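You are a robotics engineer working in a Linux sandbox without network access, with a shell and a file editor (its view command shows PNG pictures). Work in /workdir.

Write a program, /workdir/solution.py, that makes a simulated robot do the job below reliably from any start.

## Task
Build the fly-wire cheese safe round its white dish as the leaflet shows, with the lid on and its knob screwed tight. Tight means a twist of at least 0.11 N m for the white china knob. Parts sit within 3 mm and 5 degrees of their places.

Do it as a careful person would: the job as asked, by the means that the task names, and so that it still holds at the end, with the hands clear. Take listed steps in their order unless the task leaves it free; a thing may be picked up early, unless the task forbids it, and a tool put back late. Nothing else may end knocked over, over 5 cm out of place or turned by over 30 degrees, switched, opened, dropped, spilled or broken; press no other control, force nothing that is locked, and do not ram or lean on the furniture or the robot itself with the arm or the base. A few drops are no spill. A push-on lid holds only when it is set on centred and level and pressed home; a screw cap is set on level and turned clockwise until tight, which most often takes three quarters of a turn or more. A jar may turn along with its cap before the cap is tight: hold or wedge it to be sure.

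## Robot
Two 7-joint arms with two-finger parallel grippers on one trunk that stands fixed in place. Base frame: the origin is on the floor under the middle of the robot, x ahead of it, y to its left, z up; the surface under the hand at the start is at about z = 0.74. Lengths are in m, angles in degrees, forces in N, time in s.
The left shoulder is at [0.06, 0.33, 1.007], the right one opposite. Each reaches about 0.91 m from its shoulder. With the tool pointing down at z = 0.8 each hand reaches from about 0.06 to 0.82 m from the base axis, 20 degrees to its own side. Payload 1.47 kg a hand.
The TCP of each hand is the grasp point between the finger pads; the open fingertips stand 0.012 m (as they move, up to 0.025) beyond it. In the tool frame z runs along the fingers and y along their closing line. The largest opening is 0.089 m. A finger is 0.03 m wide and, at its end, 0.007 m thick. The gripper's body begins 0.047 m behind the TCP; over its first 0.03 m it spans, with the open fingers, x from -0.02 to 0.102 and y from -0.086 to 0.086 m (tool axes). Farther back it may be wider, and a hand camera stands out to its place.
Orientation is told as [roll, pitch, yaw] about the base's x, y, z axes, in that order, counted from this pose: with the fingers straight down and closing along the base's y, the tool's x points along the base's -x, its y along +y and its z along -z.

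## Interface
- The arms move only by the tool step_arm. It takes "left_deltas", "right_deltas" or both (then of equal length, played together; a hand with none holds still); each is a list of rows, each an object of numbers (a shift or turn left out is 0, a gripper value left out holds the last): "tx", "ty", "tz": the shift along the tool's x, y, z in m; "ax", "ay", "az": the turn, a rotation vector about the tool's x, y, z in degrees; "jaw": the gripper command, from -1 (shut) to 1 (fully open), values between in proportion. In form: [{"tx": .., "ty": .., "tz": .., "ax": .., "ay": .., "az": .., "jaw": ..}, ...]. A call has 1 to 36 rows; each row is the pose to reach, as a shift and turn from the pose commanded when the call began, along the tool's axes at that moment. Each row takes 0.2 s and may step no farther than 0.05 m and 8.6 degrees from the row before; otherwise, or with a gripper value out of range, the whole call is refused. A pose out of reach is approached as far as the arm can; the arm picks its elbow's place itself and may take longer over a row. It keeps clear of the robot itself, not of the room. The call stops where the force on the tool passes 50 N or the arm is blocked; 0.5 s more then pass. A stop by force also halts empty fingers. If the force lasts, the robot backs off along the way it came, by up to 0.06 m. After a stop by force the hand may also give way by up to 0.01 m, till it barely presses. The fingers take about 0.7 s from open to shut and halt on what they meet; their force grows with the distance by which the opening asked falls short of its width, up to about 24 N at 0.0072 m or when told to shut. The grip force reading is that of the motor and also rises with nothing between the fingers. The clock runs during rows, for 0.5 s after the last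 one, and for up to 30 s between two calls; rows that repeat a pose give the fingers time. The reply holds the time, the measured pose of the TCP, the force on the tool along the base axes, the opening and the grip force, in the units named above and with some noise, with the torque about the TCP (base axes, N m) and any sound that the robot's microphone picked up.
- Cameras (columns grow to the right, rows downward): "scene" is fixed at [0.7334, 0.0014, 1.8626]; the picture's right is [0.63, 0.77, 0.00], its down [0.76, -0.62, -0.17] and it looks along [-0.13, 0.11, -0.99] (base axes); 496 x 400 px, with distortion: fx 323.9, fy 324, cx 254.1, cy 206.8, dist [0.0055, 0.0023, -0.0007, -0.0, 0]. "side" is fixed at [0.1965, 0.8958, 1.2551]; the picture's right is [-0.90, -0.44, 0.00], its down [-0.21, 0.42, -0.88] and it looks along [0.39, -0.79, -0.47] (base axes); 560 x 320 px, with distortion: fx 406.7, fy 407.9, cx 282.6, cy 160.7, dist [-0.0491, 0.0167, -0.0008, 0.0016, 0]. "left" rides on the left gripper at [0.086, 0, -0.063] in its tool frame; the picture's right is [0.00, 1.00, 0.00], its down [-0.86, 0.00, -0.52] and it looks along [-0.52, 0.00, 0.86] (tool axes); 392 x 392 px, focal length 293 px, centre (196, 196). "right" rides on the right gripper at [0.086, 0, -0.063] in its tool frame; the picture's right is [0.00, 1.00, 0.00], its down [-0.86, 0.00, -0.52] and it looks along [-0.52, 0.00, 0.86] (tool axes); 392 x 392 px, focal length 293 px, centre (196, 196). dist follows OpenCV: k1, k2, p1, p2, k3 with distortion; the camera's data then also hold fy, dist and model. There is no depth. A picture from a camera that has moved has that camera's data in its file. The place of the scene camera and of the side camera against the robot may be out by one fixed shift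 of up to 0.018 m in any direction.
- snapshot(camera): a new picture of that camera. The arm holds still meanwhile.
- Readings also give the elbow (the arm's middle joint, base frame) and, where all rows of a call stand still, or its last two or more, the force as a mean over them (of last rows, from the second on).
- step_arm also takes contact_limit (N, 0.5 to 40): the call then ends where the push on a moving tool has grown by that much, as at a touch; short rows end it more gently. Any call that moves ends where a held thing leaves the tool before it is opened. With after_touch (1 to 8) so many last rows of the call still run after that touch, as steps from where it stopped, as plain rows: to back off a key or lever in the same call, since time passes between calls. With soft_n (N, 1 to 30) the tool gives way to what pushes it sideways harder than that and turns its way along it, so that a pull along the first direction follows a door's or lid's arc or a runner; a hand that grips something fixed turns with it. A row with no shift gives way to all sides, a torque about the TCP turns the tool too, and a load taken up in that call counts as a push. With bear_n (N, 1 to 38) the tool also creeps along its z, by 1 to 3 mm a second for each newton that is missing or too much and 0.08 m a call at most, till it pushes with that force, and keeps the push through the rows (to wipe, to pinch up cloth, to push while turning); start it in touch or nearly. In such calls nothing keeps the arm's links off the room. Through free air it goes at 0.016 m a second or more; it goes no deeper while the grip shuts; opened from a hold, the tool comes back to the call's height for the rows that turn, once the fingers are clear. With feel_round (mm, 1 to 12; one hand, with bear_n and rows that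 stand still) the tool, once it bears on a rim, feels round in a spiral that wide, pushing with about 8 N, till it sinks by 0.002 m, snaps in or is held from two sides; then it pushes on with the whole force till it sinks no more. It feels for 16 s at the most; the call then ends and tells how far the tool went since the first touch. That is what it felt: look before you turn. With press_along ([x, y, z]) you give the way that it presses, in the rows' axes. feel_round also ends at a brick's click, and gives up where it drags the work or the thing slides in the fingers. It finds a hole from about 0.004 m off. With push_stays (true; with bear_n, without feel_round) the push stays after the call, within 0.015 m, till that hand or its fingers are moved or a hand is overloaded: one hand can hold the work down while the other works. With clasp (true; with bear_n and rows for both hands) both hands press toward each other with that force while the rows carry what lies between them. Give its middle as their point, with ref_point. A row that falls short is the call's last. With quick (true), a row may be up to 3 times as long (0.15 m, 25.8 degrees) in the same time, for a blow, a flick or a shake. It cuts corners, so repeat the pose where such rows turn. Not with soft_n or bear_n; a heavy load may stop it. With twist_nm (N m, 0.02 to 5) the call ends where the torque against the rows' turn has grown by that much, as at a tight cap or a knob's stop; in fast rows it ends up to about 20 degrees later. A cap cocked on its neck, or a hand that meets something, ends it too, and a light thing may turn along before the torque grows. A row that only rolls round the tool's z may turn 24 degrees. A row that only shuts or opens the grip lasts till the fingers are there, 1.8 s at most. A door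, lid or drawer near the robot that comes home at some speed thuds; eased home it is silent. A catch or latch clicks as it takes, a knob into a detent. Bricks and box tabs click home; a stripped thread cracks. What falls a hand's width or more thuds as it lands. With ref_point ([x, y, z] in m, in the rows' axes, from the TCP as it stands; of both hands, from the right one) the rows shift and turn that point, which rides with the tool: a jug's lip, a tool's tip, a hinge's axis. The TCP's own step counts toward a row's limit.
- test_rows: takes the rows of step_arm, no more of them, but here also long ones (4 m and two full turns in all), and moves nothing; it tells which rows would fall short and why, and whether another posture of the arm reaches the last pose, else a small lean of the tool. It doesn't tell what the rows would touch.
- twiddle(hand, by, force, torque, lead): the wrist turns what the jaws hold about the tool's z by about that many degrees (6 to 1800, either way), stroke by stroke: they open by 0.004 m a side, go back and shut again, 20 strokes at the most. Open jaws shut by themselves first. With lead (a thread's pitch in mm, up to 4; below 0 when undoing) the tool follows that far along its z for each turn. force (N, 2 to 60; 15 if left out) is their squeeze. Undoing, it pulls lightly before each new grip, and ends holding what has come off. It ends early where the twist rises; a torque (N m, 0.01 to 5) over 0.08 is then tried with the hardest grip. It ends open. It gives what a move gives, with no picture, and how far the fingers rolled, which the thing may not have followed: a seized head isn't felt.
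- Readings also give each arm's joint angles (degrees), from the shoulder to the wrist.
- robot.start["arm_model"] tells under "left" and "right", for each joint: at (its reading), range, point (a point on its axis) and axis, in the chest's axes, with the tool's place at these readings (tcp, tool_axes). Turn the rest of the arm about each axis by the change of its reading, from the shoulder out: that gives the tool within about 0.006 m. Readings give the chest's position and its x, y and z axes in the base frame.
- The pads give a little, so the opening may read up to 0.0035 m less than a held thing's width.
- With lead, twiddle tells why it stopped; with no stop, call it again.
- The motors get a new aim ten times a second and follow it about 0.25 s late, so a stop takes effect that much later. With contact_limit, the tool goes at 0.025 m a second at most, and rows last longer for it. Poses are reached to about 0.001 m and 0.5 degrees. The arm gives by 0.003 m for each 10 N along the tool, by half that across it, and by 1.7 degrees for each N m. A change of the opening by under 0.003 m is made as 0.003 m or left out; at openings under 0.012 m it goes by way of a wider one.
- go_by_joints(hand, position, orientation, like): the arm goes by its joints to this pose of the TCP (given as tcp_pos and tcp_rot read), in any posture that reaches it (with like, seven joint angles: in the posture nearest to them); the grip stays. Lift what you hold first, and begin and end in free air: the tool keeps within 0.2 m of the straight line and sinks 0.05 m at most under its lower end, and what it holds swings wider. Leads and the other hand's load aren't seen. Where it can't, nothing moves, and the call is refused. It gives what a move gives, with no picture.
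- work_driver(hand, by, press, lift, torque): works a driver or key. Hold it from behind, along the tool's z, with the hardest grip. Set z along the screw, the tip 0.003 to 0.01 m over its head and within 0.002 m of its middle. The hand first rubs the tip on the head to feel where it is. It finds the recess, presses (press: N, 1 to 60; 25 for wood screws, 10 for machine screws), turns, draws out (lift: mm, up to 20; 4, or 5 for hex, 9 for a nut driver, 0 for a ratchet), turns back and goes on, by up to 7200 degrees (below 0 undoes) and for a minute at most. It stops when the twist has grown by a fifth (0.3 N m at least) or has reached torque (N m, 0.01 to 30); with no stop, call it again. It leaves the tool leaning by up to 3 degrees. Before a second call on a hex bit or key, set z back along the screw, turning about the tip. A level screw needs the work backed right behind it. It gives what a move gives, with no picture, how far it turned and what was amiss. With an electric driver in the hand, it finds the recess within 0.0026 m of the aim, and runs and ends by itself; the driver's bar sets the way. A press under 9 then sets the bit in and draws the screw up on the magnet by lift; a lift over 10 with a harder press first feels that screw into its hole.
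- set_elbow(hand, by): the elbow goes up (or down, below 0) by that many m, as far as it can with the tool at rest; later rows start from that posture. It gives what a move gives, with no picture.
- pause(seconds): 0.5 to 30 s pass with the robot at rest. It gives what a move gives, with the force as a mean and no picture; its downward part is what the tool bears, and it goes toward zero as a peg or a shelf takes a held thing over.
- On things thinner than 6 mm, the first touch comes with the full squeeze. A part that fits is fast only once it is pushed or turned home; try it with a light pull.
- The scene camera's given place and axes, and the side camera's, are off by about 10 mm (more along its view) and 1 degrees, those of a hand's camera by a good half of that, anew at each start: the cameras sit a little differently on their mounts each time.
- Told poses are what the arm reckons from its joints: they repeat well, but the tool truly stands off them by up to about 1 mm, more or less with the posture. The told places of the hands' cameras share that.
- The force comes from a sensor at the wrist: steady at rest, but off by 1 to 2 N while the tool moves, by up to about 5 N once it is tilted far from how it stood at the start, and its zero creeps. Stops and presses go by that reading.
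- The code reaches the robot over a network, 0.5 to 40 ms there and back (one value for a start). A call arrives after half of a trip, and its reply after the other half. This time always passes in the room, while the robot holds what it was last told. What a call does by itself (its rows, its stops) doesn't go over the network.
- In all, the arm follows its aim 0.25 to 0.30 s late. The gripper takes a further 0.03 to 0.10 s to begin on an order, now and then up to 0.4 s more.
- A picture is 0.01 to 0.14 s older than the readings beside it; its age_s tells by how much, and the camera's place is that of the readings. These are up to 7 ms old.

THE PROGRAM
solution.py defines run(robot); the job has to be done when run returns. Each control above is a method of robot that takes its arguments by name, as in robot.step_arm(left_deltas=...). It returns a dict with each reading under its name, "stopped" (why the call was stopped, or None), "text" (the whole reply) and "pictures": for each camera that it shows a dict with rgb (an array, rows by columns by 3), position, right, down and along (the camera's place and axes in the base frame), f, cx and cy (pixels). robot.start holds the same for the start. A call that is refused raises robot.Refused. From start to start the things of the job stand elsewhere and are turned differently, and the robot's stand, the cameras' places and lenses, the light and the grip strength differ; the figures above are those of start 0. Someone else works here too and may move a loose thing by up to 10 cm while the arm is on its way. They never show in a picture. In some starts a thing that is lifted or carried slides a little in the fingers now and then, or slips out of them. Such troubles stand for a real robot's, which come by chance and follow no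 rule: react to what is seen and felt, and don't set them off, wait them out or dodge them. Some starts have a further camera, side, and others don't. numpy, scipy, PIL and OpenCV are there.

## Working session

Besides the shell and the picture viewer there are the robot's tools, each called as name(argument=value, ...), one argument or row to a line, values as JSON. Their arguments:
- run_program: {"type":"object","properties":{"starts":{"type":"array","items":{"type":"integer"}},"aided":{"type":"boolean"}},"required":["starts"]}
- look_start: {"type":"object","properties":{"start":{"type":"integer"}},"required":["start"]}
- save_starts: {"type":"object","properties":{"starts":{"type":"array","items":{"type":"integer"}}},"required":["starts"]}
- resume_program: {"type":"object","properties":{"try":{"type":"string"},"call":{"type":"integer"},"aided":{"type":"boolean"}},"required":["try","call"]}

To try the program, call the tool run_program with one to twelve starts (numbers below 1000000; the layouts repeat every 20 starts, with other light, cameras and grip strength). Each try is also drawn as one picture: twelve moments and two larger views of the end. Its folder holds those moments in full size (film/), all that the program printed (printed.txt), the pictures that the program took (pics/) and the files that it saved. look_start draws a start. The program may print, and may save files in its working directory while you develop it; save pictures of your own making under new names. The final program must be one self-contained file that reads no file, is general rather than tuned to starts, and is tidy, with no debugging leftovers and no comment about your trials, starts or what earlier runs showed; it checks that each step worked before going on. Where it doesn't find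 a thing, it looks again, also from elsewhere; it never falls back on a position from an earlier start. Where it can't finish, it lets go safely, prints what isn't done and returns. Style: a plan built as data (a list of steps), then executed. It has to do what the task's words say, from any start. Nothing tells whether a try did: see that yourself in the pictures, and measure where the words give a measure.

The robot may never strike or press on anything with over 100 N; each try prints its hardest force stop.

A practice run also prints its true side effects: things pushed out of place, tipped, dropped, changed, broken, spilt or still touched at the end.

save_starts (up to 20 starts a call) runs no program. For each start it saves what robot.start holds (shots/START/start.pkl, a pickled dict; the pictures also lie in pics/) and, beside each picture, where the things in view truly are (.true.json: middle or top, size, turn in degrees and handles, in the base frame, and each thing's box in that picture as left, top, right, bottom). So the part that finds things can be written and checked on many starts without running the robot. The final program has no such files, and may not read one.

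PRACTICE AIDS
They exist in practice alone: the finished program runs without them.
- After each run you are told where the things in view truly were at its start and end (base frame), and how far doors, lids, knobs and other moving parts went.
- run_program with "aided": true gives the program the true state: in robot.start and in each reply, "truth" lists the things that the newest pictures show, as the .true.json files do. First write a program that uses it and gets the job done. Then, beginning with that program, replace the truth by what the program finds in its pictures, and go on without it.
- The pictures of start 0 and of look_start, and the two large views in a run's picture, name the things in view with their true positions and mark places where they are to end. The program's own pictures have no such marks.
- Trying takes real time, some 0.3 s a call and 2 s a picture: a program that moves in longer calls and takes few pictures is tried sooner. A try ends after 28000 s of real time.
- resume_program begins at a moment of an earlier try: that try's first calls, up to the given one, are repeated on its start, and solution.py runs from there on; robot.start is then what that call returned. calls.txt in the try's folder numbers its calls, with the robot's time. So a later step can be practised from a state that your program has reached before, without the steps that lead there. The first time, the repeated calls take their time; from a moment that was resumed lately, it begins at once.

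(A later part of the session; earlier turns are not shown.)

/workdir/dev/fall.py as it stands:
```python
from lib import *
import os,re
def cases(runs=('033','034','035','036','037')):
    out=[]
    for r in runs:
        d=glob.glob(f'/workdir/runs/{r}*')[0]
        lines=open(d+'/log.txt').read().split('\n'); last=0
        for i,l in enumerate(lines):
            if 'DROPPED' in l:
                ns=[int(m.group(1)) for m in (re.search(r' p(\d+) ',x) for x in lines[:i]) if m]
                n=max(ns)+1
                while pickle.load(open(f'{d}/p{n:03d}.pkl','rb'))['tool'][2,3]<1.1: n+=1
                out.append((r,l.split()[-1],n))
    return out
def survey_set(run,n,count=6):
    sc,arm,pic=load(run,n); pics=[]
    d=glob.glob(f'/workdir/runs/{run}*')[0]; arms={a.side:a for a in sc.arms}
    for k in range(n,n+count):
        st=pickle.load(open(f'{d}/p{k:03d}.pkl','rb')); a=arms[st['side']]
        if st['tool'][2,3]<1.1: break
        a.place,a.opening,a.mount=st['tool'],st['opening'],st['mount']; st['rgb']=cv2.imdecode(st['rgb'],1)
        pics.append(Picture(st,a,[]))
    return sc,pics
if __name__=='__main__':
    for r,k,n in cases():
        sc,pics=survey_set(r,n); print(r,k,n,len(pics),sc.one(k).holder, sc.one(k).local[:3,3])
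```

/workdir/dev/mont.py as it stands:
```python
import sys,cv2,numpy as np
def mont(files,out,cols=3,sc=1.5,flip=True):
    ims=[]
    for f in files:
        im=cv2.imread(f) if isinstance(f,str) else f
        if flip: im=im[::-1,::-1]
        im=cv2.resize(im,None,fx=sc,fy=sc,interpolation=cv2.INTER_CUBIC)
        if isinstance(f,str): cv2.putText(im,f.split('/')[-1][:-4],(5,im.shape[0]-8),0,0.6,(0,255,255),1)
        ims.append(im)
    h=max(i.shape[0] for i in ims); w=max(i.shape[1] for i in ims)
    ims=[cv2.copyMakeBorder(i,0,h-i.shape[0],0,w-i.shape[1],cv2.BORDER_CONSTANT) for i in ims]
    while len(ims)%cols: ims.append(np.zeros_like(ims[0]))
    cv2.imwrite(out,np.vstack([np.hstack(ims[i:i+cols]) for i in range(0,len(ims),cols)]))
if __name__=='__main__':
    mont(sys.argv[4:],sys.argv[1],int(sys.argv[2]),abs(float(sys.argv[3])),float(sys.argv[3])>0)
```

```bash
cd /workdir && cat src/80_skills.py
```

```text
# ---------------------------------------------------------------------------------------- skills

def drive(scene, arm, joints):
    """Takes an arm to a posture by a clear way, and minds what it holds."""
    if np.abs(arm.joints - joints).max() > 1:
        for posture in route(scene, arm, joints):
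            arrived = arm.swing(posture)
            check_hold(scene, arm)
            if not arrived:
                arm.shunned.append(link_frames(arm.side, joints)[-1][0])
                arm.slide(shifted(arm.aim, LIFT * UP), 0.006, contact_limit=5)
                raise Trouble(f"the {arm.side} arm did not get through")


def park(scene, arm):
    """Takes an arm to where it waits, with the wrist turned so that a load is clear."""
    postures = arm.parking + np.outer((0, 70, -70, 140, -140), np.eye(7)[6])
    drive(scene, arm, postures[np.argmax(np.minimum(scene.gaps(arm, postures), 0.04))])


def travel(scene, arm, tool):
    """Takes an arm to a pose of its tool, with the other arm out of the way."""
    joints, spare = solve(arm.side, tool)
    if spare[0] < 0:
        raise Trouble(f"a place is out of the {arm.side} arm's reach")
    park(scene, scene.other(arm))
    if apart(arm.place, tool)[0] < 0.012 and np.abs(arm.joints - joints[0]).max() < 15:
        arm.slide(tool)
    else:
        drive(scene, arm, joints[0])


def held(scene, arm):
    return next((thing for thing in scene.things if thing.holder is arm), None)


def lose(thing):
    """Notes that a part has fallen and is to be looked for."""
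    thing.put(None, pose(*thing.place[:2, 3], TABLE, yaw_of(thing.place)))
    thing.seat, thing.fallen = None, True


def check_hold(scene, arm):
    thing = held(scene, arm)
    if thing and arm.opening < HANDLING[thing.kind].width - 0.004:
        arm.jaws(HANDLING[thing.kind].opening)
        lose(thing)
        raise Trouble(f"the {thing.kind} has slipped out of the fingers")


def survey_pictures(scene, arm, shift=(0.0, 0.0)):
    out, pictures = np.sign(SHOULDERS[arm.side][1]), []
    if not held(scene, arm):
        arm.jaws(WIDEST)
    for x, y, heading, slant in ((0.6, 0.28, 0, -5), (0.55, 0.05, -90, 0), (0.55, 0.27, 90, 0)):
        view = view_pose(MOUNT, (x + shift[0], (y + shift[1]) * out, TABLE), 0.55, heading * out, slant)
        if scene.gaps(arm, solve(arm.side, view)[0])[0] > 0.01:
            travel(scene, arm, view)
            pictures.append(scene.look(arm))
    return pictures


def survey(scene):
    """Looks over the table with both hands, again from elsewhere if need be, till all things are found."""
    for shift in ((0.0, 0.0), (-0.1, -0.03), (-0.02, 0.05)):
        views = [survey_pictures(scene, arm, shift) for arm in scene.arms]
        if not scene.calibrated:
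            for pictures in views:
                scene.calibrate(pictures)
            scene.search(sum(views, []), roughly=True)
            for pictures in views:
                scene.calibrate(pictures, [scene.one(kind) for kind in ("base", "frame", "lid")])
            scene.calibrated = True
            turn_parking_outward(scene)
        missing = scene.search(sum(views, []))
        if not missing:
            scene.homes = {thing: thing.local for thing in scene.things if thing.holder is None} | scene.homes
            return
    raise Trouble("not found: " + ", ".join(missing))


def turn_parking_outward(scene):
    """Has each arm wait as far to its own side as the wall lets it."""
    for arm in scene.arms:
        postures = np.array([(heading, *PARKING[1:]) for heading in range(-30, 1, 5)], float)
        gaps = Obstacles(scene.room()).gaps(*arm_balls(arm.side, postures, hand_balls(WIDEST)))
        arm.parking = postures[np.argmax(np.minimum(gaps, 0.05))]


def observe(scene, arm, thing):
    """Looks at a thing and measures it with all that it stands together with."""
    picture, root, doubt = scene.look(arm), thing.root, ASKEW if thing.fallen or thing.kind != thing.name else ON_TABLE
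    if not (scene.confirm([picture], root, doubt) or scene.confirm_piecemeal([picture], root)):
        raise Trouble(f"the {root.kind} is not where it was")
    return picture


def find_grooves(pictures, post):
    """Turns a post's pose by quarter turns till its grooves lie where the pictures are dark."""
    scores = np.zeros(4)
    for picture, i in product(pictures, range(4)):
        side = post.place @ pose(0, 0, POST_LENGTH, QUARTERS[i])
        facing = unit(carry(inverse(side), picture.camera[:3, 3])[:2])[0]
        spots = [(0.01, -0.007), (0.01, -0.003)] if facing > 0.7 else [(0.007, 0), (0.008, 0)]
        points = carry(side, [[(x, y, z) for x, z in spots] for y in (-0.007, 0, 0.007)])
        light = np.log(picture.rgb.astype(np.float32).mean(2) + 3)
        left, middle, right = sample(light, picture.project(points)).mean(1)
        scores[i] += (facing > -0.7) * ((left + right) / 2 - middle - 0.3)
    post.local = post.local @ pose(yaw=QUARTERS[np.argmax(scores + np.roll(scores, -1))])


def take(scene, thing, chooser):
    """Grips a thing as `chooser` proposes, once a close look has shown it to be where it is expected."""
    how, pictures = HANDLING[thing.kind], []
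    for _ in range(5):
        cost, arm, grip = chooser()
        if not np.isfinite(cost):
            raise Trouble(f"no grip was found for the {thing.kind}")
        expected = thing.place
        arm.jaws(how.opening)
        travel(scene, arm, expected @ grip @ pose(z=-VIEW_BACK))
        pictures.append(observe(scene, arm, thing))
        if thing.kind == "post":
            find_grooves(pictures, thing)
        if np.less(apart(expected, thing.place), (0.005, 4)).all():
            break
    else:
        raise Trouble(f"the {thing.kind} keeps showing elsewhere")
    tool = thing.place @ grip
    arm.slide(tool @ pose(z=-0.04))
    if arm.slide(tool, 0.004, contact_limit=8):
        arm.jaws(0)
        if abs(arm.opening - how.width) < 0.003:
            return arm, grip
        arm.jaws(how.opening)
    arm.shunned.append(tool)
    arm.slide(arm.aim @ pose(z=-VIEW_BACK))
    raise Trouble(f"the {thing.kind} was not gripped")


def pick_up(scene, thing, goals, upright=False):
    slack = HANDLING[thing.kind].slack
    arm, grip = take(scene, thing, lambda: choose(scene, thing, goals(), upright))
    miss = inverse(arm.place) @ thing.place @ grip
    thing.put(arm, arm.place @ pose(miss[0, 3], 0, miss[2, 3], pitch=pitch_of(miss)) @ inverse(grip))
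    if thing.kind == "lying_panel":
        thing.local = thing.local @ pose(yaw=180 * (grip[1, 3] > 0))
        thing.right()
    arm.slide(shifted(arm.aim, LIFT * UP), 0.006)
    check_hold(scene, arm)
    taken = thing.place
    measure_in_hand(scene, scene.look(arm), thing, slack)
    slid = taken[2, 3] - thing.place[2, 3]
    if slid > 0.009 and not thing.rack:
        raise Trouble(f"the {thing.kind} has slid to the fingertips")
    if slid > 0.004:
        arm.slide(shifted(arm.aim, slid * UP), 0.006)


def let_go(arm, thing, holder, place):
    arm.jaws(HANDLING[thing.kind].opening)
    thing.put(holder, place)
    arm.slide(arm.aim @ pose(z=-VIEW_BACK), 0.01)


def measure_in_hand(scene, picture, thing, slack=None):
    """Measures how far a part has slid and swung in the fingers; tells whether it was seen."""
    how = HANDLING[thing.kind]
    pinch = pose(z=how.depth, pitch=pitch_of(-thing.local))
    drops = np.arange(0.006, 0.031 if thing.rack else 0.019, 0.006)
    return scene.confirm([picture], thing, how.slack if slack is None else slack, pinch, drops=drops, sure=0.4)


def find_toe(picture, panel):
    """Swings a held panel's pose till its near lower corner lies where its green ends in the picture."""
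    end = np.sign(panel.local[0, 0]) * PANEL_HALF
    hinge, angles = pose(0.85 * end, 0, PANEL_HEIGHT), np.sign(end) * np.arange(6, -6, -0.05)
    swings = np.array([hinge @ pose(pitch=angle) @ inverse(hinge) for angle in angles])
    toes = np.array([(end, y, BEVEL, 1) for y in (-0.001, 0, 0.001)]) @ (panel.place @ swings).transpose(0, 2, 1)
    pixels = picture.project(toes[..., :3])
    colours = sample(picture.rgb.astype(np.float32), pixels, cv2.INTER_CUBIC).mean(1).clip(0) + 3
    tint = np.log(colours / colours[:, 1:2]) * (1, 0, 0.6)
    unlike = np.linalg.norm(tint - np.median(tint[:20], axis=0), axis=1)
    if unlike.max() > 0.11:
        border = np.argmax(unlike > unlike[np.argmax(unlike > 0.11):][:14].max() / 2)
        rise = np.gradient(sample(picture.colours, pixels, cv2.INTER_CUBIC)[..., 0].mean(1))
        rise *= np.exp(-((np.arange(len(rise)) - border - 2) / 7) ** 2)
        panel.local = panel.local @ swings[rise.argmax() if rise.max() > 0.55 * picture.grain else border]


def line_up(scene, thing, guides, close):
    """Measures, in one picture, a held part and the things that it meets first on the way into its seat."""
    arm, root = thing.holder, guides[0].root
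    check_hold(scene, arm)
    picture = scene.look(arm)
    if not (close or scene.confirm([picture], root, ON_TABLE) or scene.confirm([picture], root, ON_TABLE, by=guides)):
        raise Trouble(f"the {root.kind} is not where it was")
    if not measure_in_hand(scene, picture, thing):
        raise Trouble(f"the {thing.kind} is not seen as it should lie in the fingers")
    if thing.kind == "panel":
        find_toe(picture, thing)
    scene.confirm([picture], root, [0.001, 0.001, 0, 0, 0, 0], by=guides, widths=(0, 1))


def lower(arm, thing, goal, entry):
    """Lowers a held thing till it rests or catches; tells how far above the goal that is."""
    def height():
        return thing.place[2, 3] - goal[2, 3]

    free = arm.torque
    for end, step, limit in ((max(entry - 0.01, -0.008), 0.002, 3), (-0.008, 0.004, 5)):
        for _ in range(3):
            before = height()
            arrived = arm.slide(shifted(arm.aim, (end - before) * UP), step, contact_limit=limit)
            if thing.kind == "panel" and abs((arm.torque - free) @ arm.place[:3, 1]) > 0.16:
                return height()
            if arrived:
                break
            if height() < 0.002 or before - height() < 0.0007:
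                return height()
    return height()


def insert(scene, thing, holder, seats, entry):
    """Brings a held part over the easiest of some seats, lines it up by sight, lowers it home and lets go."""
    arm = thing.holder
    costs = seat_costs(scene, arm, thing, holder.place @ seats, thing.local[None], entry)[:, 0]
    if not np.isfinite(costs.min()):
        raise Trouble(f"the {thing.kind}'s seat is out of reach with this grip")
    local, home, guides = seats[costs.argmin()], min(entry / 2, 0.007), [holder]
    if holder.kind == "base" and thing.kind in ("panel", "frame"):
        guides = [post for post in scene.all("post") if np.linalg.norm((post.local - local)[:2, 3]) < 0.11]

    def over(height):
        return shifted(holder.place @ local, (entry + height) * UP) @ inverse(thing.local)

    for _ in range(4):
        travel(scene, arm, lookout(scene, thing, over(HOVER), guides))
        line_up(scene, thing, guides, close=False)
        for _ in range(3):
            arm.slide(over(0.02), 0.015)
            arm.slide(over(0.005), 0.005, contact_limit=5)
            line_up(scene, thing, guides, close=True)
            if np.less(apart(thing.place, over(0.005) @ thing.local), (0.0025, 1.5)).all():
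                break
            arm.slide(shifted(arm.aim, 0.012 * UP))
        arm.slide(over(0.003))
        above = lower(arm, thing, holder.place @ local, entry)
        if above > 0.0025 and thing.name in ("post", "frame", "knob"):
            arm.bear(8, feel_round=3)
            above = thing.place[2, 3] - (holder.place @ local)[2, 3]
        if above < home:
            return let_go(arm, thing, holder, holder.place @ local)
        arm.slide(shifted(arm.aim, (entry + HOVER - above) * UP), 0.006)
    raise Trouble(f"the {thing.kind} does not go into its seat")


def looks_at(scene, arm, thing):
    """Pictures of a thing: from where the arm is, and then from two other sides."""
    yield scene.look(arm)
    middle, headings = thing.shape.corners(thing.place).mean((0, 1)), np.arange(0, 360, 30)
    views = np.array([view_pose(arm.mount, middle, 0.24, heading, 35) for heading in headings])
    costs = effort(arm, [views], arm.opening, scene.obstacles(arm))
    for _ in range(2):
        if costs.min() < DOUBTFUL:
            travel(scene, arm, views[costs.argmin()])
            yield scene.look(arm)
            costs[np.cos(np.radians(headings - headings[costs.argmin()])) > 0.6] = np.inf


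def check_seated(scene, arm, thing):
    """Measures a part that has just been let go; it has to lie at its seat."""
    local, found = thing.local, None
    for picture in looks_at(scene, arm, thing):
        if scene.confirm([picture], thing.root, ON_TABLE) and scene.confirm([picture], thing, IN_SEAT, sure=0.65):
            found, thing.local = thing.local, local
            if np.less(apart(found, local), (0.003, 4)).all():
                if thing.kind in ("dish", "frame", "lid"):
                    thing.local = pose(*found[:2, 3], local[2, 3], yaw_of(found))
                return
    if found is None:
        lose(thing)
        raise Trouble(f"the {thing.kind} is not in its seat")
    thing.local = found
    raise Trouble(f"the {thing.kind} does not lie as it should")


def set_down(scene, thing, spots):
    """Sets a held part on the table at the first of these spots that its arm can serve."""
    arm, foot = thing.holder, thing.shape.corners(np.eye(4))[..., 2].min()
    for spot in spots:
        goals = spot @ pose(z=-foot) @ HANDLING[thing.kind].turns
        costs = seat_costs(scene, arm, thing, goals, thing.local[None], 0.0)[:, 0]
        if costs.min() < DOUBTFUL:
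            goal = goals[costs.argmin()]
            travel(scene, arm, shifted(goal, HOVER * UP) @ inverse(thing.local))
            measure_in_hand(scene, scene.look(arm), thing)
            arm.slide(shifted(goal, 0.015 * UP) @ inverse(thing.local))
            if lower(arm, thing, goal, 0.0) > 0.008:
                arm.slide(shifted(arm.aim, LIFT * UP), 0.006)
                raise Trouble(f"something is in the way under the {thing.kind}")
            return let_go(arm, thing, None, goal)
    raise Trouble(f"no free spot was found for the {thing.kind}")


def put_back(scene, thing):
    """Puts a held part into a free slot of its rack, or else on the table near where it lay."""
    if thing.kind in SLOTS:
        insert(scene, thing, thing.rack, free_slots(scene, thing), RACK_ENTRY)
    else:
        set_down(scene, thing, free_spots(scene, thing, scene.homes.get(thing, thing.place)))


def shove(scene, handle, place):
    """Slides what `handle` stands in, or is, to another place on the table."""
    root = handle.root
    arm, _ = take(scene, handle, lambda: shove_grip(scene, handle, place))
    offset = inverse(root.place) @ arm.aim
    if handle is root:
        arm.slide(shifted(arm.aim, 0.003 * UP), 0.002)
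    arm.slide(shifted(place, 0.003 * UP * (handle is root)) @ offset, 0.006, 2.0, contact_limit=20)
    root.local = pose(*(arm.place @ inverse(offset))[:2, 3], TABLE, yaw_of(arm.place @ inverse(offset)))
    if handle is root:
        arm.slide(shifted(arm.aim, -0.003 * UP), 0.002)
    let_go(arm, handle, handle.holder, handle.place)
    observe(scene, arm, root)


def shove_grip(scene, handle, place):
    return choose(scene, handle, [place @ inverse(handle.root.place) @ handle.place], upright=True, sliding=True)


def drag(scene, thing, serves):
    """Presses on a lying part with the fingertips and draws it to a place that `serves`; then looks where it is."""
    for place in drag_goals(scene, thing):
        if supposing(thing, place, serves):
            cost, arm, press = choose_press(scene, thing, place)
            if cost < DOUBTFUL:
                break
    else:
        raise Trouble(f"the {thing.name} lies where it can be neither gripped nor drawn out")
    arm.jaws(0)
    travel(scene, arm, shifted(press, VIEW_BACK * UP))
    arm.slide(shifted(press, -0.005 * UP), 0.003, contact_limit=3)
    arm.bear(5)
    arm.bear(5, (place - thing.place)[:3, 3] * (1, 1, 0))
    arm.slide(shifted(arm.aim, VIEW_BACK * UP), 0.01)
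    lose(thing)
    survey(scene)
```

```bash
cd /workdir && cat src/70_planning.py src/40_geometry.py
```

```text
# -------------------------------------------------------------------------------- grips and ways

VIEW_BACK, HOVER, LIFT = 0.055, 0.025, 0.035
LEAST_GAP, LEAST_SPARE = 0.004, 0.006
# The cost of a pose that is only just possible, or that has led to trouble.
DOUBTFUL = 25


def margin_cost(values, least):
    """Nothing for values over `least`, much for those a little under it, and infinite for the rest."""
    return np.select([values > least, values > least / 3], [0, DOUBTFUL], np.inf)


def effort(arm, stages, opening=0.0, obstacles=None):
    """The cost of each option, given as a row of the tool's poses; infinite if out of reach or in the way."""
    stages = np.stack(stages, -3)
    joints, spare = solve(arm.side, stages)
    cost = strain(joints, spare) + margin_cost(spare, LEAST_SPARE)
    for tool in arm.shunned:
        off = inverse(tool) @ stages.reshape(-1, 4, 4)
        cost += DOUBTFUL * ((np.linalg.norm(off[:, :3, 3], axis=1) < 0.02) & (np.trace(off, axis1=1, axis2=2) > 3.65))
    cost = cost.reshape(-1, stages.shape[-3]).max(1)
    joints = joints.reshape(len(cost), -1, 7)
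    cost[np.ptp(joints, axis=1).max(1) > 60] = np.inf
    able = np.isfinite(cost)
    if obstacles is not None and able.any():
        gaps = obstacles.gaps(*arm_balls(arm.side, joints[able].reshape(-1, 7), hand_balls(opening)))
        gaps = gaps.reshape(able.sum(), -1).min(1)
        cost[able] += np.maximum(0.02 - gaps, 0) / 0.01 + margin_cost(gaps, LEAST_GAP)
    return cost.reshape(stages.shape[:-3])


def grip_costs(scene, arm, thing, gone=(), more=()):
    """The cost of taking a thing by each of its grips, with some things gone and some more in the way."""
    how = HANDLING[thing.kind]
    tools = thing.place @ how.grips
    stages = [tools @ pose(z=-VIEW_BACK), tools, pose(z=LIFT) @ tools]
    return effort(arm, stages, how.opening, scene.obstacles(arm, [thing, *gone], more)) + how.costs


def least_grip_cost(scene, thing, gone=(), more=()):
    return min(grip_costs(scene, arm, thing, gone, more).min() for arm in scene.arms)


def seat_costs(scene, arm, thing, goals, locals_, entry):
    """The cost of setting a thing on each goal (rows) from each of its poses in the hand (columns)."""
    how = HANDLING[thing.kind]
    tools = pose(z=0.003) @ np.asarray(goals)[:, None] @ np.linalg.inv(locals_)
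    stages = [pose(z=entry + HOVER) @ tools, tools, tools @ pose(z=-VIEW_BACK)]
    return effort(arm, stages, how.opening, scene.obstacles(arm, [thing]))


def choose(scene, thing, goals, upright=False, sliding=False):
    """The cost, arm and grip of the easiest way to bring a thing to one of the goals."""
    how, options = HANDLING[thing.kind], []
    for arm in scene.arms:
        costs = np.where(upright & ~how.upright, np.inf, grip_costs(scene, arm, thing))
        able = np.isfinite(costs)
        if able.any() and sliding:
            tools = [place @ how.grips[able] for place in between(thing.place, goals[0], (0, 0.5, 1))]
            costs[able] += effort(arm, tools, how.opening, scene.obstacles(arm, scene.group(thing.root)))
        elif able.any():
            costs[able] += seat_costs(scene, arm, thing, goals, np.linalg.inv(how.grips[able]), how.entry).min(0)
        options.append((costs.min(), arm, how.grips[costs.argmin()]))
    return min(options, key=lambda option: option[0])


def lookout(scene, thing, tool, guides):
    """A pose at or somewhat above `tool` from which the camera sees enough of the guides past a held part."""
    arm, turn = thing.holder, pose(yaw=yaw_of(tool))
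    shifts = carry(turn, [(0, 0, 0), *product((0, -0.02, 0.02, -0.04, 0.04), (0, -0.03, 0.03), (0.025, 0.06, 0.1))])
    tools = np.array([shifted(tool, shift) for shift in shifts])
    costs = effort(arm, [tools], arm.opening, scene.obstacles(arm)) + np.linalg.norm(shifts, axis=1) / 0.04
    costs[scene.gaps(arm, solve(arm.side, tools)[0]) < 0] = np.inf
    for i in np.flatnonzero(np.isfinite(costs)):
        camera, sight = tools[i] @ arm.mount, np.zeros((2, 2))
        cover = pairs(scene.standing()) + [(finger_shape(arm.opening), tools[i]), (thing.shape, tools[i] @ thing.local)]
        for shape, place in pairs(guides):
            points, ways = shape.outline(carry(inverse(place), camera[:3, 3]), FOCAL)
            points, ways = carry(place, points), ways @ place[:3, :3].T
            seen = carry(inverse(camera), points)
            shown = (np.abs(seen[:, :2]) < 0.62 * seen[:, 2:]).all(1) & ~hidden(points, camera[:3, 3], cover)
            normals = unit(np.cross(ways, points - camera[:3, 3]))[shown, :2]
            sight += normals.T @ normals
        costs[i] += 20 / (np.linalg.eigvalsh(sight)[0] + 1)
    return tools[costs.argmin()]


def route(scene, arm, goal):
    """Postures by way of which the arm gets to a posture, clear of everything and, with a load, low."""
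    obstacles, riders, loaded = scene.obstacles(arm), scene.riders(arm), bool(scene.group(arm))
    ends = np.array([arm.joints, goal])
    tools, end_gaps = link_frames(arm.side, ends)[-1], scene.gaps(arm, ends)
    if end_gaps[1] < -0.003:
        raise Trouble(f"there is no room where the {arm.side} arm is to go")

    @cache
    def crowding(a, b):
        joints = np.linspace(a, b, 3 + int((np.abs(np.subtract(b, a)) * (1, 1, 1, 1, 0.5, 0.5, 0.3)).max() / 1.5))
        gaps = obstacles.gaps(*arm_balls(arm.side, joints, riders))
        off = np.linalg.norm(link_frames(arm.side, joints)[-1][:, None, :3, 3] - tools[:, :3, 3], axis=2)
        wanted = np.minimum(0.04, (end_gaps + 0.3 * off).min(1))
        clear = (gaps > np.minimum(0.008, (end_gaps - 0.002 + 0.1 * off).min(1))).all()
        return 200 * np.maximum(wanted - gaps, 0).max() if clear else np.inf

    def length(way):
        points = link_frames(arm.side, way)[-1][:, :3, 3]
        heights = (points[1:, 2] + points[:-1, 2]) / 2 - TABLE
        return len(way) + loaded * 100 * np.linalg.norm(np.diff(points, axis=0), axis=1) @ heights

    def above(tool):
        rises = (np.arange(0.82, 1.2, 0.025) if loaded else np.arange(0.88, 1.2, 0.06)) - tool[2, 3]
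        postures = [solve(arm.side, raised(arm.side, tool, rise)) for rise in rises[rises > 0.02]]
        return [[]] + [[tuple(joints[0])] for joints, spare in postures if spare[0] > 0]

    best_cost, best = np.inf, None
    for aside in ((0, 0, 0), (-0.04, 0, 0), (0, 0.04, 0), (0, -0.04, 0), (0.04, 0, 0)):
        choices = product(([], [PARKING]), *(above(shifted(tool, aside)) for tool in tools))
        ways = [[tuple(ends[0]), *up, *middle, *down, tuple(ends[1])] for middle, up, down in choices]
        for cost, way in sorted(zip(map(length, ways), ways), key=lambda option: option[0]):
            for a, b in zip(way, way[1:]):
                cost += crowding(a, b) if cost < best_cost else 0
            if cost < best_cost:
                best_cost, best = cost, way
        if best is not None:
            return np.array(best[1:])
    raise Trouble(f"no clear way was found for the {arm.side} arm")


def room_for(scene, thing, places, around):
    """The gap between a thing at each of these places and the table's edge or the (shape, pose) pairs around."""
    hx, hy, _ = thing.shape.corners(np.eye(4)).max((0, 1))
    footprint = np.array(list(product(spread(-hx, hx, 0.02), spread(-hy, hy, 0.02), [0.008])))
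    points = footprint @ places[:, :3, :3].transpose(0, 2, 1) + places[:, None, :3, 3]
    borne = places[:, None, :2, 3] if thing.kind == "lying_panel" else points[..., :2]
    edge = np.minimum(borne - scene.table[0], scene.table[1] - borne).min((1, 2))
    return np.minimum(Obstacles(around).gaps(points, 0.0), edge + 0.005)


def free_spots(scene, thing, near, reserved=()):
    """Places on the table with room for a part and well within reach, the best ones first."""
    yaws, step = (range(0, 360, 45), 0.03) if thing.kind == "lying_post" else ([yaw_of(near)], 0.012)
    spots = np.array([pose(x, y, TABLE, yaw) for x, y, yaw in product(*map(spread, *scene.table, (step, step)), yaws)])
    reach = np.min([np.linalg.norm(spots[:, :2, 3] - at[:2], axis=1) for at in SHOULDERS.values()], 0)
    gaps = room_for(scene, thing, spots, pairs(scene.standing([thing])) + list(reserved))
    costs = np.linalg.norm((spots - near)[:, :2, 3], axis=1) / 0.2 + np.maximum(np.abs(reach - 0.5) - 0.1, 0) / 0.03
    costs += np.where(gaps > 0.007, np.maximum(0.06 - gaps, 0) / 0.02 + 0.02 / np.maximum(gaps, 0.007), np.inf)
    return spots[np.argsort(costs)[:min(120, np.isfinite(costs).sum())]]


def ease_of_building(scene, places):
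    """The cost of reaching all seats that are still free, with the base at each of these places."""
    total, offsets = np.zeros(len(places)), {"base": np.eye(4)}
    for kind, how in HANDLING.items():
        loose = [thing for thing in scene.all(kind) if thing.seat is None]
        if how.seats:
            offsets[kind] = offsets[how.holder] @ how.seats[0]
        if how.seats and loose:
            side = min(SHOULDERS, key=lambda side: np.linalg.norm(SHOULDERS[side] - loose[0].place[:3, 3]))
            usable = how.upright | (kind != "knob")
            for seat in free_seats(scene, kind):
                goals = pose(z=how.entry + HOVER) @ places @ offsets[how.holder] @ how.seats[seat]
                joints, spare = solve(side, goals[:, None] @ how.grips[usable])
                costs = np.where(spare > LEAST_SPARE + 0.004, strain(joints, spare), 30).reshape(len(places), -1)
                total += (costs + how.costs[usable]).min(1)
    return total


def ease_of_fetching(scene, place, gone):
    """The cost of taking each part in its turn, past the safe as it will stand at this place."""
    total, gone, safe = 0.0, [scene.one("base"), scene.one("dish"), *gone], [(SHAPES["safe"], place)]
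    for kind in ("post", "panel", "frame", "lid", "knob"):
        for thing in nearest_first([thing for thing in scene.all(kind) if thing not in gone]):
            total += min(12, least_grip_cost(scene, thing, gone, safe))
            gone.append(thing)
    return total


def nearest_first(things):
    return sorted(things, key=lambda thing: min(np.linalg.norm(at - thing.place[:3, 3]) for at in SHOULDERS.values()))


def free_seats(scene, kind):
    return [i for i in range(len(HANDLING[kind].seats)) if all(thing.seat != i for thing in scene.all(kind))]


def free_slots(scene, thing):
    """The poses in which a part can be stood in its rack."""
    taken = [other.local for other in scene.things if other.holder is thing.rack]
    slots = [slot for slot in SLOTS[thing.name] if all(apart(slot, other)[0] > 0.01 for other in taken)]
    upright = np.array([slot @ pose(yaw=yaw) for slot in slots for yaw in QUARTERS[::1 + (thing.name == "panel")]])
    if thing.kind == thing.name:
        return upright
    return np.concatenate([upright @ inverse(TOPPLED[thing.name]) @ turn for turn in HANDLING[thing.kind].turns])


def slides(scene, thing, shifts, yaws, movable=()):
    """Places that a thing can slide to in a straight line, with their costs and the movable things in the way."""
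    moves = np.array([(x, y, yaw) for x, y, yaw in product(shifts, shifts, yaws)])
    ways = np.array([[shifted(thing.place @ pose(yaw=share * yaw), (share * x, share * y, 0)) for x, y, yaw in moves]
                     for share in np.linspace(0, 1, 5)])

    def crowding(things):
        gaps = np.array([room_for(scene, thing, places, pairs(things)) for places in ways])
        clear = (gaps > np.minimum(0.012, gaps[0] - 0.001)).all(0)
        return np.where(clear, np.maximum(0.04 - gaps[-1], 0) / 0.02, np.inf)

    costs = np.hypot(*moves.T[:2]) / 0.05 + np.abs(moves[:, 2]) / 20 + 3 * np.any(moves, axis=1)
    costs += crowding(scene.standing([*scene.group(thing), *movable]))
    ways, costs = ways[:, np.isfinite(costs)], costs[np.isfinite(costs)]
    hindrances = np.array([crowding([other]) for other in movable]).reshape(-1, len(costs))
    in_the_way = [[other for other, cost in zip(movable, column) if cost == np.inf] for column in hindrances.T]
    return ways[-1], costs + np.minimum(hindrances, 4).sum(0), in_the_way


def supposing(thing, place, test):
    """The outcome of a test with a thing supposed to lie at another place."""
    kept, thing.holder, thing.local = (thing.holder, thing.local), None, place
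    outcome = test()
    thing.holder, thing.local = kept
    return outcome


def drag_goals(scene, thing):
    """Places to draw a lying part to, over what it lies on: near by for a post, over the table's edge for a panel."""
    start, (near, right), (far, left) = pose(*thing.place[:2, 3], TABLE, yaw_of(thing.place)), *scene.table
    if thing.kind == "lying_post":
        ends = start[:2, 3] + list(product(spread(-0.12, 0.12, 0.02), repeat=2))
    else:
        ends = [(near + 0.02, y) for y in spread(right + 0.06, left - 0.06, 0.02)]
        ends += [(x, left - 0.02) for x in spread(near + 0.06, far - 0.06, 0.02)]
    around = [pair for pair in pairs(scene.standing([thing])) if room_for(scene, thing, start[None], [pair]) > -0.004]
    shifts = np.c_[ends - start[:2, 3], np.zeros(len(ends))]
    ways = np.array([[shifted(start, shift) for shift in part] for part in np.linspace(0, shifts, 12)])
    gaps = np.array([[room_for(scene, thing, pose(z=rise) @ way, around) for way in ways] for rise in (0, 0.02)]).min(0)
    costs = np.linalg.norm(shifts, axis=1) / 0.1 + np.maximum(0.04 - gaps[-1], 0) / 0.02
    costs[(gaps < np.minimum(0.005, gaps[0] - 0.002)).any(0)] = np.inf
    return [shifted(start, shifts[i]) for i in np.argsort(costs) if np.isfinite(costs[i])]


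def choose_press(scene, thing, place):
    """The cost, arm and pose of the tool for the easiest way to press on a lying part and draw it to a place."""
    top = pose(z=thing.shape.corners(np.eye(4))[..., 2].max())
    tools = pose(*(thing.place @ top)[:3, 3], yaw_of(thing.place)) @ PRESSES.grips
    stages = [pose(*shift) @ tools for shift in (VIEW_BACK * UP, *np.linspace(0, (place - thing.place)[:3, 3], 4))]
    stages, options = [pose(z=0.005) @ stage for stage in stages], []
    for arm in scene.arms:
        costs = effort(arm, stages, 0, scene.obstacles(arm, [thing])) + PRESSES.costs
        options.append((costs.min(), arm, tools[costs.argmin()]))
    return min(options, key=lambda option: option[0])
# --------------------------------------------------------------------------- reach and clearance

SHOULDERS = {"left": np.array([0.06, 0.33, 1.007]), "right": np.array([0.06, -0.33, 1.007])}
SENSES = {"left": np.array([-1, 1, -1, 1, -1, 1, -1]), "right": np.ones(7)}
LINKS = [(0, 0, 0), (0, 0, 0.293), (0.0525, 0, 0), (-0.0775, 0, 0.3425), (0, 0, 0), (-0.076, 0, 0.097), (0, 0, 0.15)]
LINK_RADII = (0.085, 0.085, 0.12, 0.11, 0.085, 0.085, 0.05)
DOWN = np.diag([-1.0, 1.0, -1.0, 1.0])
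MOUNT, FOCAL = pose(0.086, 0, -0.063, 90, 0, -31.15), 293
PARKING = (0, -42, 0, 125, 0, 60, 0)


def turns(axis, angles):
    """The 4 x 4 matrices of turns about one axis."""
    cos, sin = np.cos(np.radians(angles)), np.sin(np.radians(angles))
    i, j = (axis + 1) % 3, (axis + 2) % 3
    out = np.tile(np.eye(4), (len(cos), 1, 1))
    out[:, i, i] = out[:, j, j] = cos
    out[:, j, i], out[:, i, j] = sin, -sin
    return out


def link_frames(side, joints):
    """The frame at the end of each link for rows of joint angles; the last one is the tool's."""
    frames = [pose(*SHOULDERS[side])]
    for i, angles in enumerate((np.atleast_2d(joints) * SENSES[side]).T):
        frames.append(frames[-1] @ turns(2 - i % 2, angles) @ pose(*LINKS[i]))
    return frames[1:-1] + [frames[-1] @ pose(yaw=180)]


def solve(side, tools):
    """Elbow-up joint angles for poses of the tool, and the reach to spare (below 0: out of reach)."""
    tools = np.reshape(tools, (-1, 4, 4))
    along = tools[:, :3, 2]
    flange = tools[:, :3, 3] - (LINKS[5][2] + LINKS[6][2]) * along - SHOULDERS[side]
    upper, fore = np.hypot(LINKS[2][0], LINKS[1][2]), np.hypot(LINKS[3][0], LINKS[3][2])
    forearm = unit(flange * (1, 1, 0))
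    for _ in range(14):
        wrist = flange + LINKS[5][0] * unit(forearm - (forearm * along).sum(1, keepdims=True) * along)
        span = np.linalg.norm(wrist, axis=1)
        heading, slope = np.arctan2(wrist[:, 1], wrist[:, 0]), np.arccos(wrist[:, 2] / span)
        bends = [np.arccos(np.clip((a * a + span * span - b * b) / (2 * a * span), -1, 1))
                 for a, b in ((upper, fore), (fore, upper))]
        lift = slope - bends[0] - np.arctan2(LINKS[2][0], LINKS[1][2])
        dip = slope + bends[1] - np.arctan2(LINKS[3][0], LINKS[3][2])
        before, forearm = forearm, np.c_[np.sin(dip) * np.cos(heading), np.sin(dip) * np.sin(heading), np.cos(dip)]
    joints = np.degrees(np.c_[heading, lift, 0 * lift, dip - lift, np.zeros((len(tools), 3))])
    rest = (turns(2, joints[:, 0]) @ turns(1, np.degrees(dip))).transpose(0, 2, 1) @ tools
    joints[:, 4:] = np.degrees(np.c_[np.arctan2(rest[:, 1, 2], rest[:, 0, 2]), np.arccos(np.clip(rest[:, 2, 2], -1, 1)),
                                     np.arctan2(-rest[:, 2, 1], rest[:, 2, 0])])
    within = ((np.abs(joints) < (100, 100, 1, 165, 100, 150, 160)).all(1) & (joints[:, 5] > 20)
              & (np.linalg.norm(forearm - before, axis=1) < 0.01))
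    return joints * SENSES[side], np.where(within, upper + fore - span, -1.0)


def strain(joints, spare):
    """A cost for postures near the arm's limits."""
    limits = np.maximum(np.abs(joints) - (70, 70, 0, 140, 30, 120, 130), 0).sum(1) + np.maximum(40 - joints[:, 5], 0)
    return limits / 40 + np.maximum(0.03 - spare, 0) / 0.02


def hand_balls(opening):
    """Balls (x, y, z, radius) that fill the hand with its camera and the box opposite, in the tool's frame."""
    tip, half = fingertip(opening), opening / 2
    balls = [(0, 0, -0.18, 0.05), (0, 0, -0.235, 0.055),
             (0.088, 0, -0.08, 0.028), (0.055, 0, -0.11, 0.016), (-0.04, 0, -0.1, 0.028)]
    for sign in (-1, 1):
        balls += [(x, sign * (half + 0.0035), tip - z, 0.0035)
                  for x in (-0.0125, 0, 0.0125) for z in (0.0035, 0.013, 0.026)]
        balls += [(x, sign * (half + 0.008), tip - z, 0.008) for x in (-0.008, 0.008) for z in (0.026, 0.04)]
        balls += [(0, sign * (half + 0.018), tip - 0.058, 0.018), (0, sign * (half / 2 + 0.037), -0.062, 0.025),
                  (0, sign * 0.02, -0.085, 0.035), (0, sign * 0.015, -0.125, 0.04)]
    return np.array(balls)


def arm_balls(side, joints, riders):
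    """The middles and radii of balls that fill the arm, and of `riders` on its tool, for rows of joint angles."""
    frames = link_frames(side, joints)
    shoulder, elbow, wrist, flange = (frames[i][:, :3, 3] for i in (0, 2, 3, 5))
    links = [a + (b - a) * t for a, b in ((shoulder, elbow), (elbow, wrist)) for t in (0.35, 0.7, 1.0)] + [flange]
    riding = riders[:, :3] @ frames[6][:, :3, :3].transpose(0, 2, 1) + frames[6][:, None, :3, 3]
    return np.concatenate([np.stack(links, 1), riding], 1), np.r_[LINK_RADII, riders[:, 3]]


class Obstacles:
    """The blocks of (shape, pose) pairs."""

    def __init__(self, things):
        blocks = [(inverse(place @ pose(*middle)), half) for shape, place in things for middle, half in shape.blocks]
        self.backs = np.array([back[:3] for back, _ in blocks], np.float32).reshape(-1, 3, 4)
        self.halves = np.array([half for _, half in blocks], np.float32).reshape(-1, 3)

    def gaps(self, middles, radii):
        """The least gap to any block for each row of balls."""
        points = middles.astype(np.float32)
        least = np.full(points.shape[:2], 1.0, np.float32)
        for back, half in zip(self.backs, self.halves):
            over = np.abs(points @ back[:, :3].T + back[:, 3]) - half
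            outside = np.maximum(over, 0)
            least = np.minimum(least, np.sqrt(np.einsum("ijk,ijk->ij", outside, outside)) + np.minimum(over.max(2), 0))
        return (least - radii).min(1)


def between(a, b, shares):
    """Poses on the straight way from a to b."""
    turn = Rotation.from_matrix(a[:3, :3].T @ b[:3, :3]).as_rotvec()
    out = np.tile(np.eye(4), (len(shares), 1, 1))
    out[:, :3, :3] = a[:3, :3] @ Rotation.from_rotvec(np.outer(shares, turn)).as_matrix()
    out[:, :3, 3] = a[:3, 3] + np.outer(shares, b[:3, 3] - a[:3, 3])
    return out


def raised(side, tool, by):
    """The tool's pose lifted, and drawn toward the shoulder as far as its reach asks."""
    inward = unit((SHOULDERS[side] - tool[:3, 3]) * (1, 1, 0))
    tries = np.array([shifted(tool, by * UP + step * inward) for step in np.arange(0, 0.2, 0.005)])
    return tries[np.argmax(solve(side, tries)[1] > 0.008)]


def view_pose(mount, target, distance, heading, slant):
    """The tool's pose for a look at a point, from the side of `heading`, `slant` off the vertical."""
    return pose(*target, heading, slant) @ pose(0, 0, distance, -90, 0, 180) @ inverse(mount)
```

```bash
cd /workdir && cat dev/lp6.py; cat dev/dbg.py; cat dev/lib.py | head -60; ls runs | tail -30
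```

```text
from fall import *
import lib
def p6(m): return np.r_[(m[:3, 3]-TABLE*UP) * 1e3, yaw_of(m), lean_of(m)].round(0)
_b=Scene.best_match; C=[]
lib.DBGM=lambda s,f,c,t: C.append((round(float(s),2),round(float(f),2),c,p6(t.local).astype(int).tolist()))
def bm(self,p,t):
    t0=time.time(); C.clear(); r=_b(self,p,t); o=f'     {t.kind} {r[0]:.2f} {time.time()-t0:.0f}s'
    if C: o+=f' best {max(C,key=lambda c:c[0]+min(c[1],.3))} fresh {max(C,key=lambda c:c[1])} sup {max(C)}'
    OUT.append(o); return r
Scene.best_match=bm
SC=pickle.load(open('scenes.pkl','rb')); OUT=[]
def one(c):
    r,n,k=c; OUT.clear()
    sc,pics=survey_set(r,n); thing=[t for t in sc.things if t.name==k and t.holder is None][-1]; thing.fallen=True
    sc.table=SC[int(glob.glob(f'../runs/{r}*')[0].split('start')[1])%20]['table']
    sc.things=[t for t in sc.things if t is thing or not(t.holder is None and t.name in SLOTS)]
    print(r,n,sc.find_fallen(pics,thing),thing.kind,thing.fallen,p6(thing.local),*['\n'+o for o in OUT],flush=True)
    pic=min(sc.by_arm(pics,thing)[0],key=lambda p:np.linalg.norm(p.project(thing.place[:3,3])-196))
    im=overlay(sc,pic,[thing],S=4,size=2000); c=(pic.project(thing.shape.corners(thing.place).mean((0,1))).clip(0,392)*4).astype(int); im=np.pad(im,((240,240),(240,240),(0,0)))
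    return im[c[1]:c[1]+480,c[0]:c[0]+480]
if __name__=='__main__':
    from multiprocessing import Pool
    cv2.setNumThreads(1); sheet(Pool(2).map(one,eval(sys.argv[1]),1),cols=5,H=260)
import pickle, time
np.set_printoptions(precision=1, suppress=True, linewidth=200)
DBG = dict(n=0, t=0, truth={}, log=open('log.txt', 'w', buffering=1))
def say(*a): print(f"{DBG['t']:.0f}", *a, file=DBG['log'])
def lean_of(m): return np.degrees(np.arccos(np.clip(m[2, 2], -1, 1)))
def p6(m): return np.r_[m[:3, 3] * 1e3, Rotation.from_matrix(m[:3, :3]).as_rotvec(degrees=True)]
_read = Arm.read
def read(self, r):
    _read(self, r); DBG['t'] = r['time']; self.reply = r
    snd = [l for l in r.get('text', '').split('\n') if 'sound' in l or 'heard' in l]
    if self.stopped or snd: say('   stop', self.side[0], str(self.stopped)[:70], self.place[:3, 3] * 1e3, 'F', self.force, *snd)
Arm.read = read
_look = Scene.look
def look(self, arm):
    p = _look(self, arm); DBG['n'] += 1; p.n = DBG['n']
    st = dict(rgb=p.rgb, f=p.focal, cx=p.centre[0] + .5, cy=p.centre[1] + .5, side=arm.side, tool=p.tool, opening=arm.opening, mount=arm.mount,
              things=[(t.kind, self.things.index(t.holder) if isinstance(t.holder, Thing) else t.holder and t.holder.side, t.local) for t in self.things])
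    st['rgb'] = cv2.imencode('.png', p.rgb)[1]; pickle.dump(st, open(f"p{p.n:03d}.pkl", 'wb')); return p
Scene.look = look
_measure = Scene.measure
def measure(self, pictures, thing, doubt, pivot=None, search=True, by=None):
    f = _measure(self, pictures, thing, doubt, pivot, search, by); d = np.asarray(doubt, float); x = np.zeros(6); x[d > 0] = f.x
    if thing.kind != 'leaflet': say(f"   p{pictures[0].n} {thing.kind}{'@hand' if isinstance(thing.holder, Arm) else '/' + by[0].kind if by else ''} {f.support:.2f}/{f.count}", (x * [1e3, 1e3, 1e3, 1, 1, 1])[d > 0])
    return f
Scene.measure = measure
def traced(name, after=lambda r, *a: ''):
    fn = globals()[name]
    def w(*a, **k):
        try: r = fn(*a, **k)
        except Exception as e: say(' ', name, 'RAISED', repr(e)[:200]); raise
        say(' ', name, after(r, *a)); return r
    globals()[name] = w
traced('take', lambda r, sc, t, c: f"{t.kind} {r[0].side} tilt {180 - lean_of(r[1]):.0f} w={r[0].opening * 1e3:.1f} at {t.place[:2, 3] * 1e3} q={r[0].joints.round()}")
traced('lower', lambda r, arm, t, goal, e: f"above {r * 1e3:.1f} err {p6(inverse(goal) @ t.place)} F {arm.force}")
traced('shove', lambda r, sc, h, place: f"{h.root.kind} miss {p6(inverse(place) @ h.root.place)}")
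traced('tighten', lambda r, arm: f"{r} wrist {arm.wrist:.0f} T {arm.torque * 100}")
traced('measure_in_hand', lambda r, sc, p, t, *a: f"{t.kind} {r} p{p.n} {p6(t.local)}")
traced("insert"); traced('check_seated'); traced('survey')
_roll = Arm.roll
def roll(self, *a, **k):
    r = _roll(self, *a, **k); say('   roll', round(a[0]), r, f'wrist {self.wrist:.0f} z {self.place[2, 3] * 1e3:.1f} w {self.opening * 1e3:.1f}', 'F', self.force, 'T', self.torque * 100); return r
Arm.roll = roll
_init = Scene.__init__
def init(self, robot): _init(self, robot); DBG['scene'] = self
Scene.__init__ = init
_bear = Arm.bear
def bear(self, *a, **k):
    _bear(self, *a, **k); say('   bear', a, k, self.place[:3, 3] * 1e3, self.force)
Arm.bear = bear
def announce(title, action):
    def w(*a): say('==', title); return action(*a)
    return globals()['survey'] if action.__name__ == 'survey' else w
PLAN = [(t, announce(t, a), *r) for t, a, *r in PLAN]
_swing = Arm.swing
class Spy:
    def __init__(self, robot): self.r = robot
    def __getattr__(self, k): return getattr(self.r, k)
    def go_by_joints(self, **k):
        try: return self.r.go_by_joints(**k)
        except self.r.Refused as e: say('   REFUSED', str(e)[:300], np.round(k['position'], 3).tolist(), np.round(k['like']).tolist()); raise
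def swing(self, joints):
    if not isinstance(self.robot, Spy): self.robot = Spy(self.robot)
    q = self.joints; r = _swing(self, joints)
    say('   swing', self.side[0], q.round().astype(int).tolist(), '->', np.round(joints).astype(int).tolist(), *(['MISSED', self.joints.round()] if np.abs(self.joints - joints).max() > 15 or not r else []))
    return r
Arm.swing = swing
import glob,pickle,json,sys,time,types
for _f in sorted(glob.glob('/workdir/src/*.py')): exec(compile(open(_f).read(),_f,'exec'))
from mont import mont
def lean_of(m): return np.degrees(np.arccos(np.clip(m[2, 2], -1, 1)))
np.set_printoptions(precision=4,suppress=True,linewidth=170)
def fake_robot(r): return types.SimpleNamespace(start=r)
def oldpic(f,arm):
    r=pickle.load(open('/workdir/runs/'+f+'.pkl','rb')); arm.read(r['last'])
    return Picture(r['pictures'][arm.side],arm)
def draw(fit,S=3,crop=True,gamma=0.75,size=620):
    ims={}
    for pic,px,n,_ in fit.lines():
        if id(pic) not in ims: ims[id(pic)]=[cv2.resize((255*(pic.rgb[:,:,::-1]/255.)**gamma).astype(np.uint8),None,fx=S,fy=S,interpolation=cv2.INTER_CUBIC),[]]
        im,al=ims[id(pic)]; al+=list(px)
        for p in px: cv2.circle(im,tuple(int(v) for v in np.round((p+.5)*S-.5)),1,(0,0,255),-1)
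    out=[]
    for im,al in ims.values():
        if crop and al:
            lo=np.maximum((np.min(al,0)-12)*S,0).astype(int); hi=((np.max(al,0)+12)*S).astype(int); im=im[lo[1]:hi[1],lo[0]:hi[0]]
        f=min(1,size/max(im.shape)); out.append(cv2.resize(im,None,fx=f,fy=f,interpolation=cv2.INTER_AREA))
    return out
def sheet(ims,out='/workdir/pics/a.png',cols=4,H=480):
    rows=[]
    for i in range(0,len(ims),cols):
        r=np.zeros((H,cols*H,3),np.uint8)
        for j,im in enumerate(ims[i:i+cols]):
            s=H/max(im.shape[:2]); im=cv2.resize(im,None,fx=s,fy=s,interpolation=cv2.INTER_AREA)[:H,:H]; r[:im.shape[0],j*H:j*H+im.shape[1]]=im
        rows.append(r)
    cv2.imwrite(out,np.vstack(rows))
def rdir(s): return f"{'014' if s<10 else '015'}_start{s}"
def startof(s): return pickle.load(open(f'/workdir/runs/{rdir(s)}/start.pkl','rb'))
def kind_of(n): return ('post_rack' if n=='post rack' else 'panel_rack' if n=='panel rack' else 'post' if 'post' in n else 'panel' if 'panel' in n else 'base' if 'base' in n else 'frame' if 'frame' in n else 'lid' if 'lid' in n else 'dish' if 'dish' in n else 'knob' if 'knob' in n else n)
def truth(s):
    out={}
    for t in startof(s)['truth']: out.setdefault(kind_of(t['name']),[]).append(pose(*t['centre'][:2],TABLE,t.get('yaw',0)))
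    return out
def load(run,n):
    d=glob.glob(f'/workdir/runs/{run}*')[0]; st=pickle.load(open(f'{d}/p{n:03d}.pkl','rb'))
    sc=Scene(fake_robot(startof(0))); arms={a.side:a for a in sc.arms}; arm=arms[st['side']]
    arm.place,arm.opening,arm.mount=st['tool'],st['opening'],st['mount']
    for t,(k,h,l) in zip(sc.things,st['things']): t.kind,t.shape=k,SHAPES[k]; t.rack=sc.one(k.split('_')[-1]+'_rack') if k.split('_')[-1] in SLOTS else None; t.holder=sc.things[h] if isinstance(h,int) else h and arms[h]; t.local=l
    st['rgb']=cv2.imdecode(st['rgb'],1)
    return sc,arm,Picture(st,arm,sc.group(arm))
def overlay(sc,pic,things=None,S=3,crop=False,size=900):
    things=things or [t for t in sc.things if t.root.local is not None and t.kind!='leaflet']
    f=Fit.__new__(Fit); f.layout=lambda x:[(pic,pic.camera,*p) for p in pairs(things)]; f.doubt=np.ones(1); f.x=np.zeros(1); f.cover=sc.cover([pic],things)
    return draw(f,S=S,crop=crop,size=size)[0]
061_start135
061_start136
061_start137
061_start138
061_start139
061_start140
061_start141
062_start141
063_start142
063_start143
063_start144
063_start145
063_start146
063_start147
063_start148
063_start152
063_start3157
063_start4208
063_start5311
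063_start6419
064_start144
065_start143
065_start144
065_start152
065_start4208
065_start5311
066_start130
067_start143
068_start144
069_start142
```

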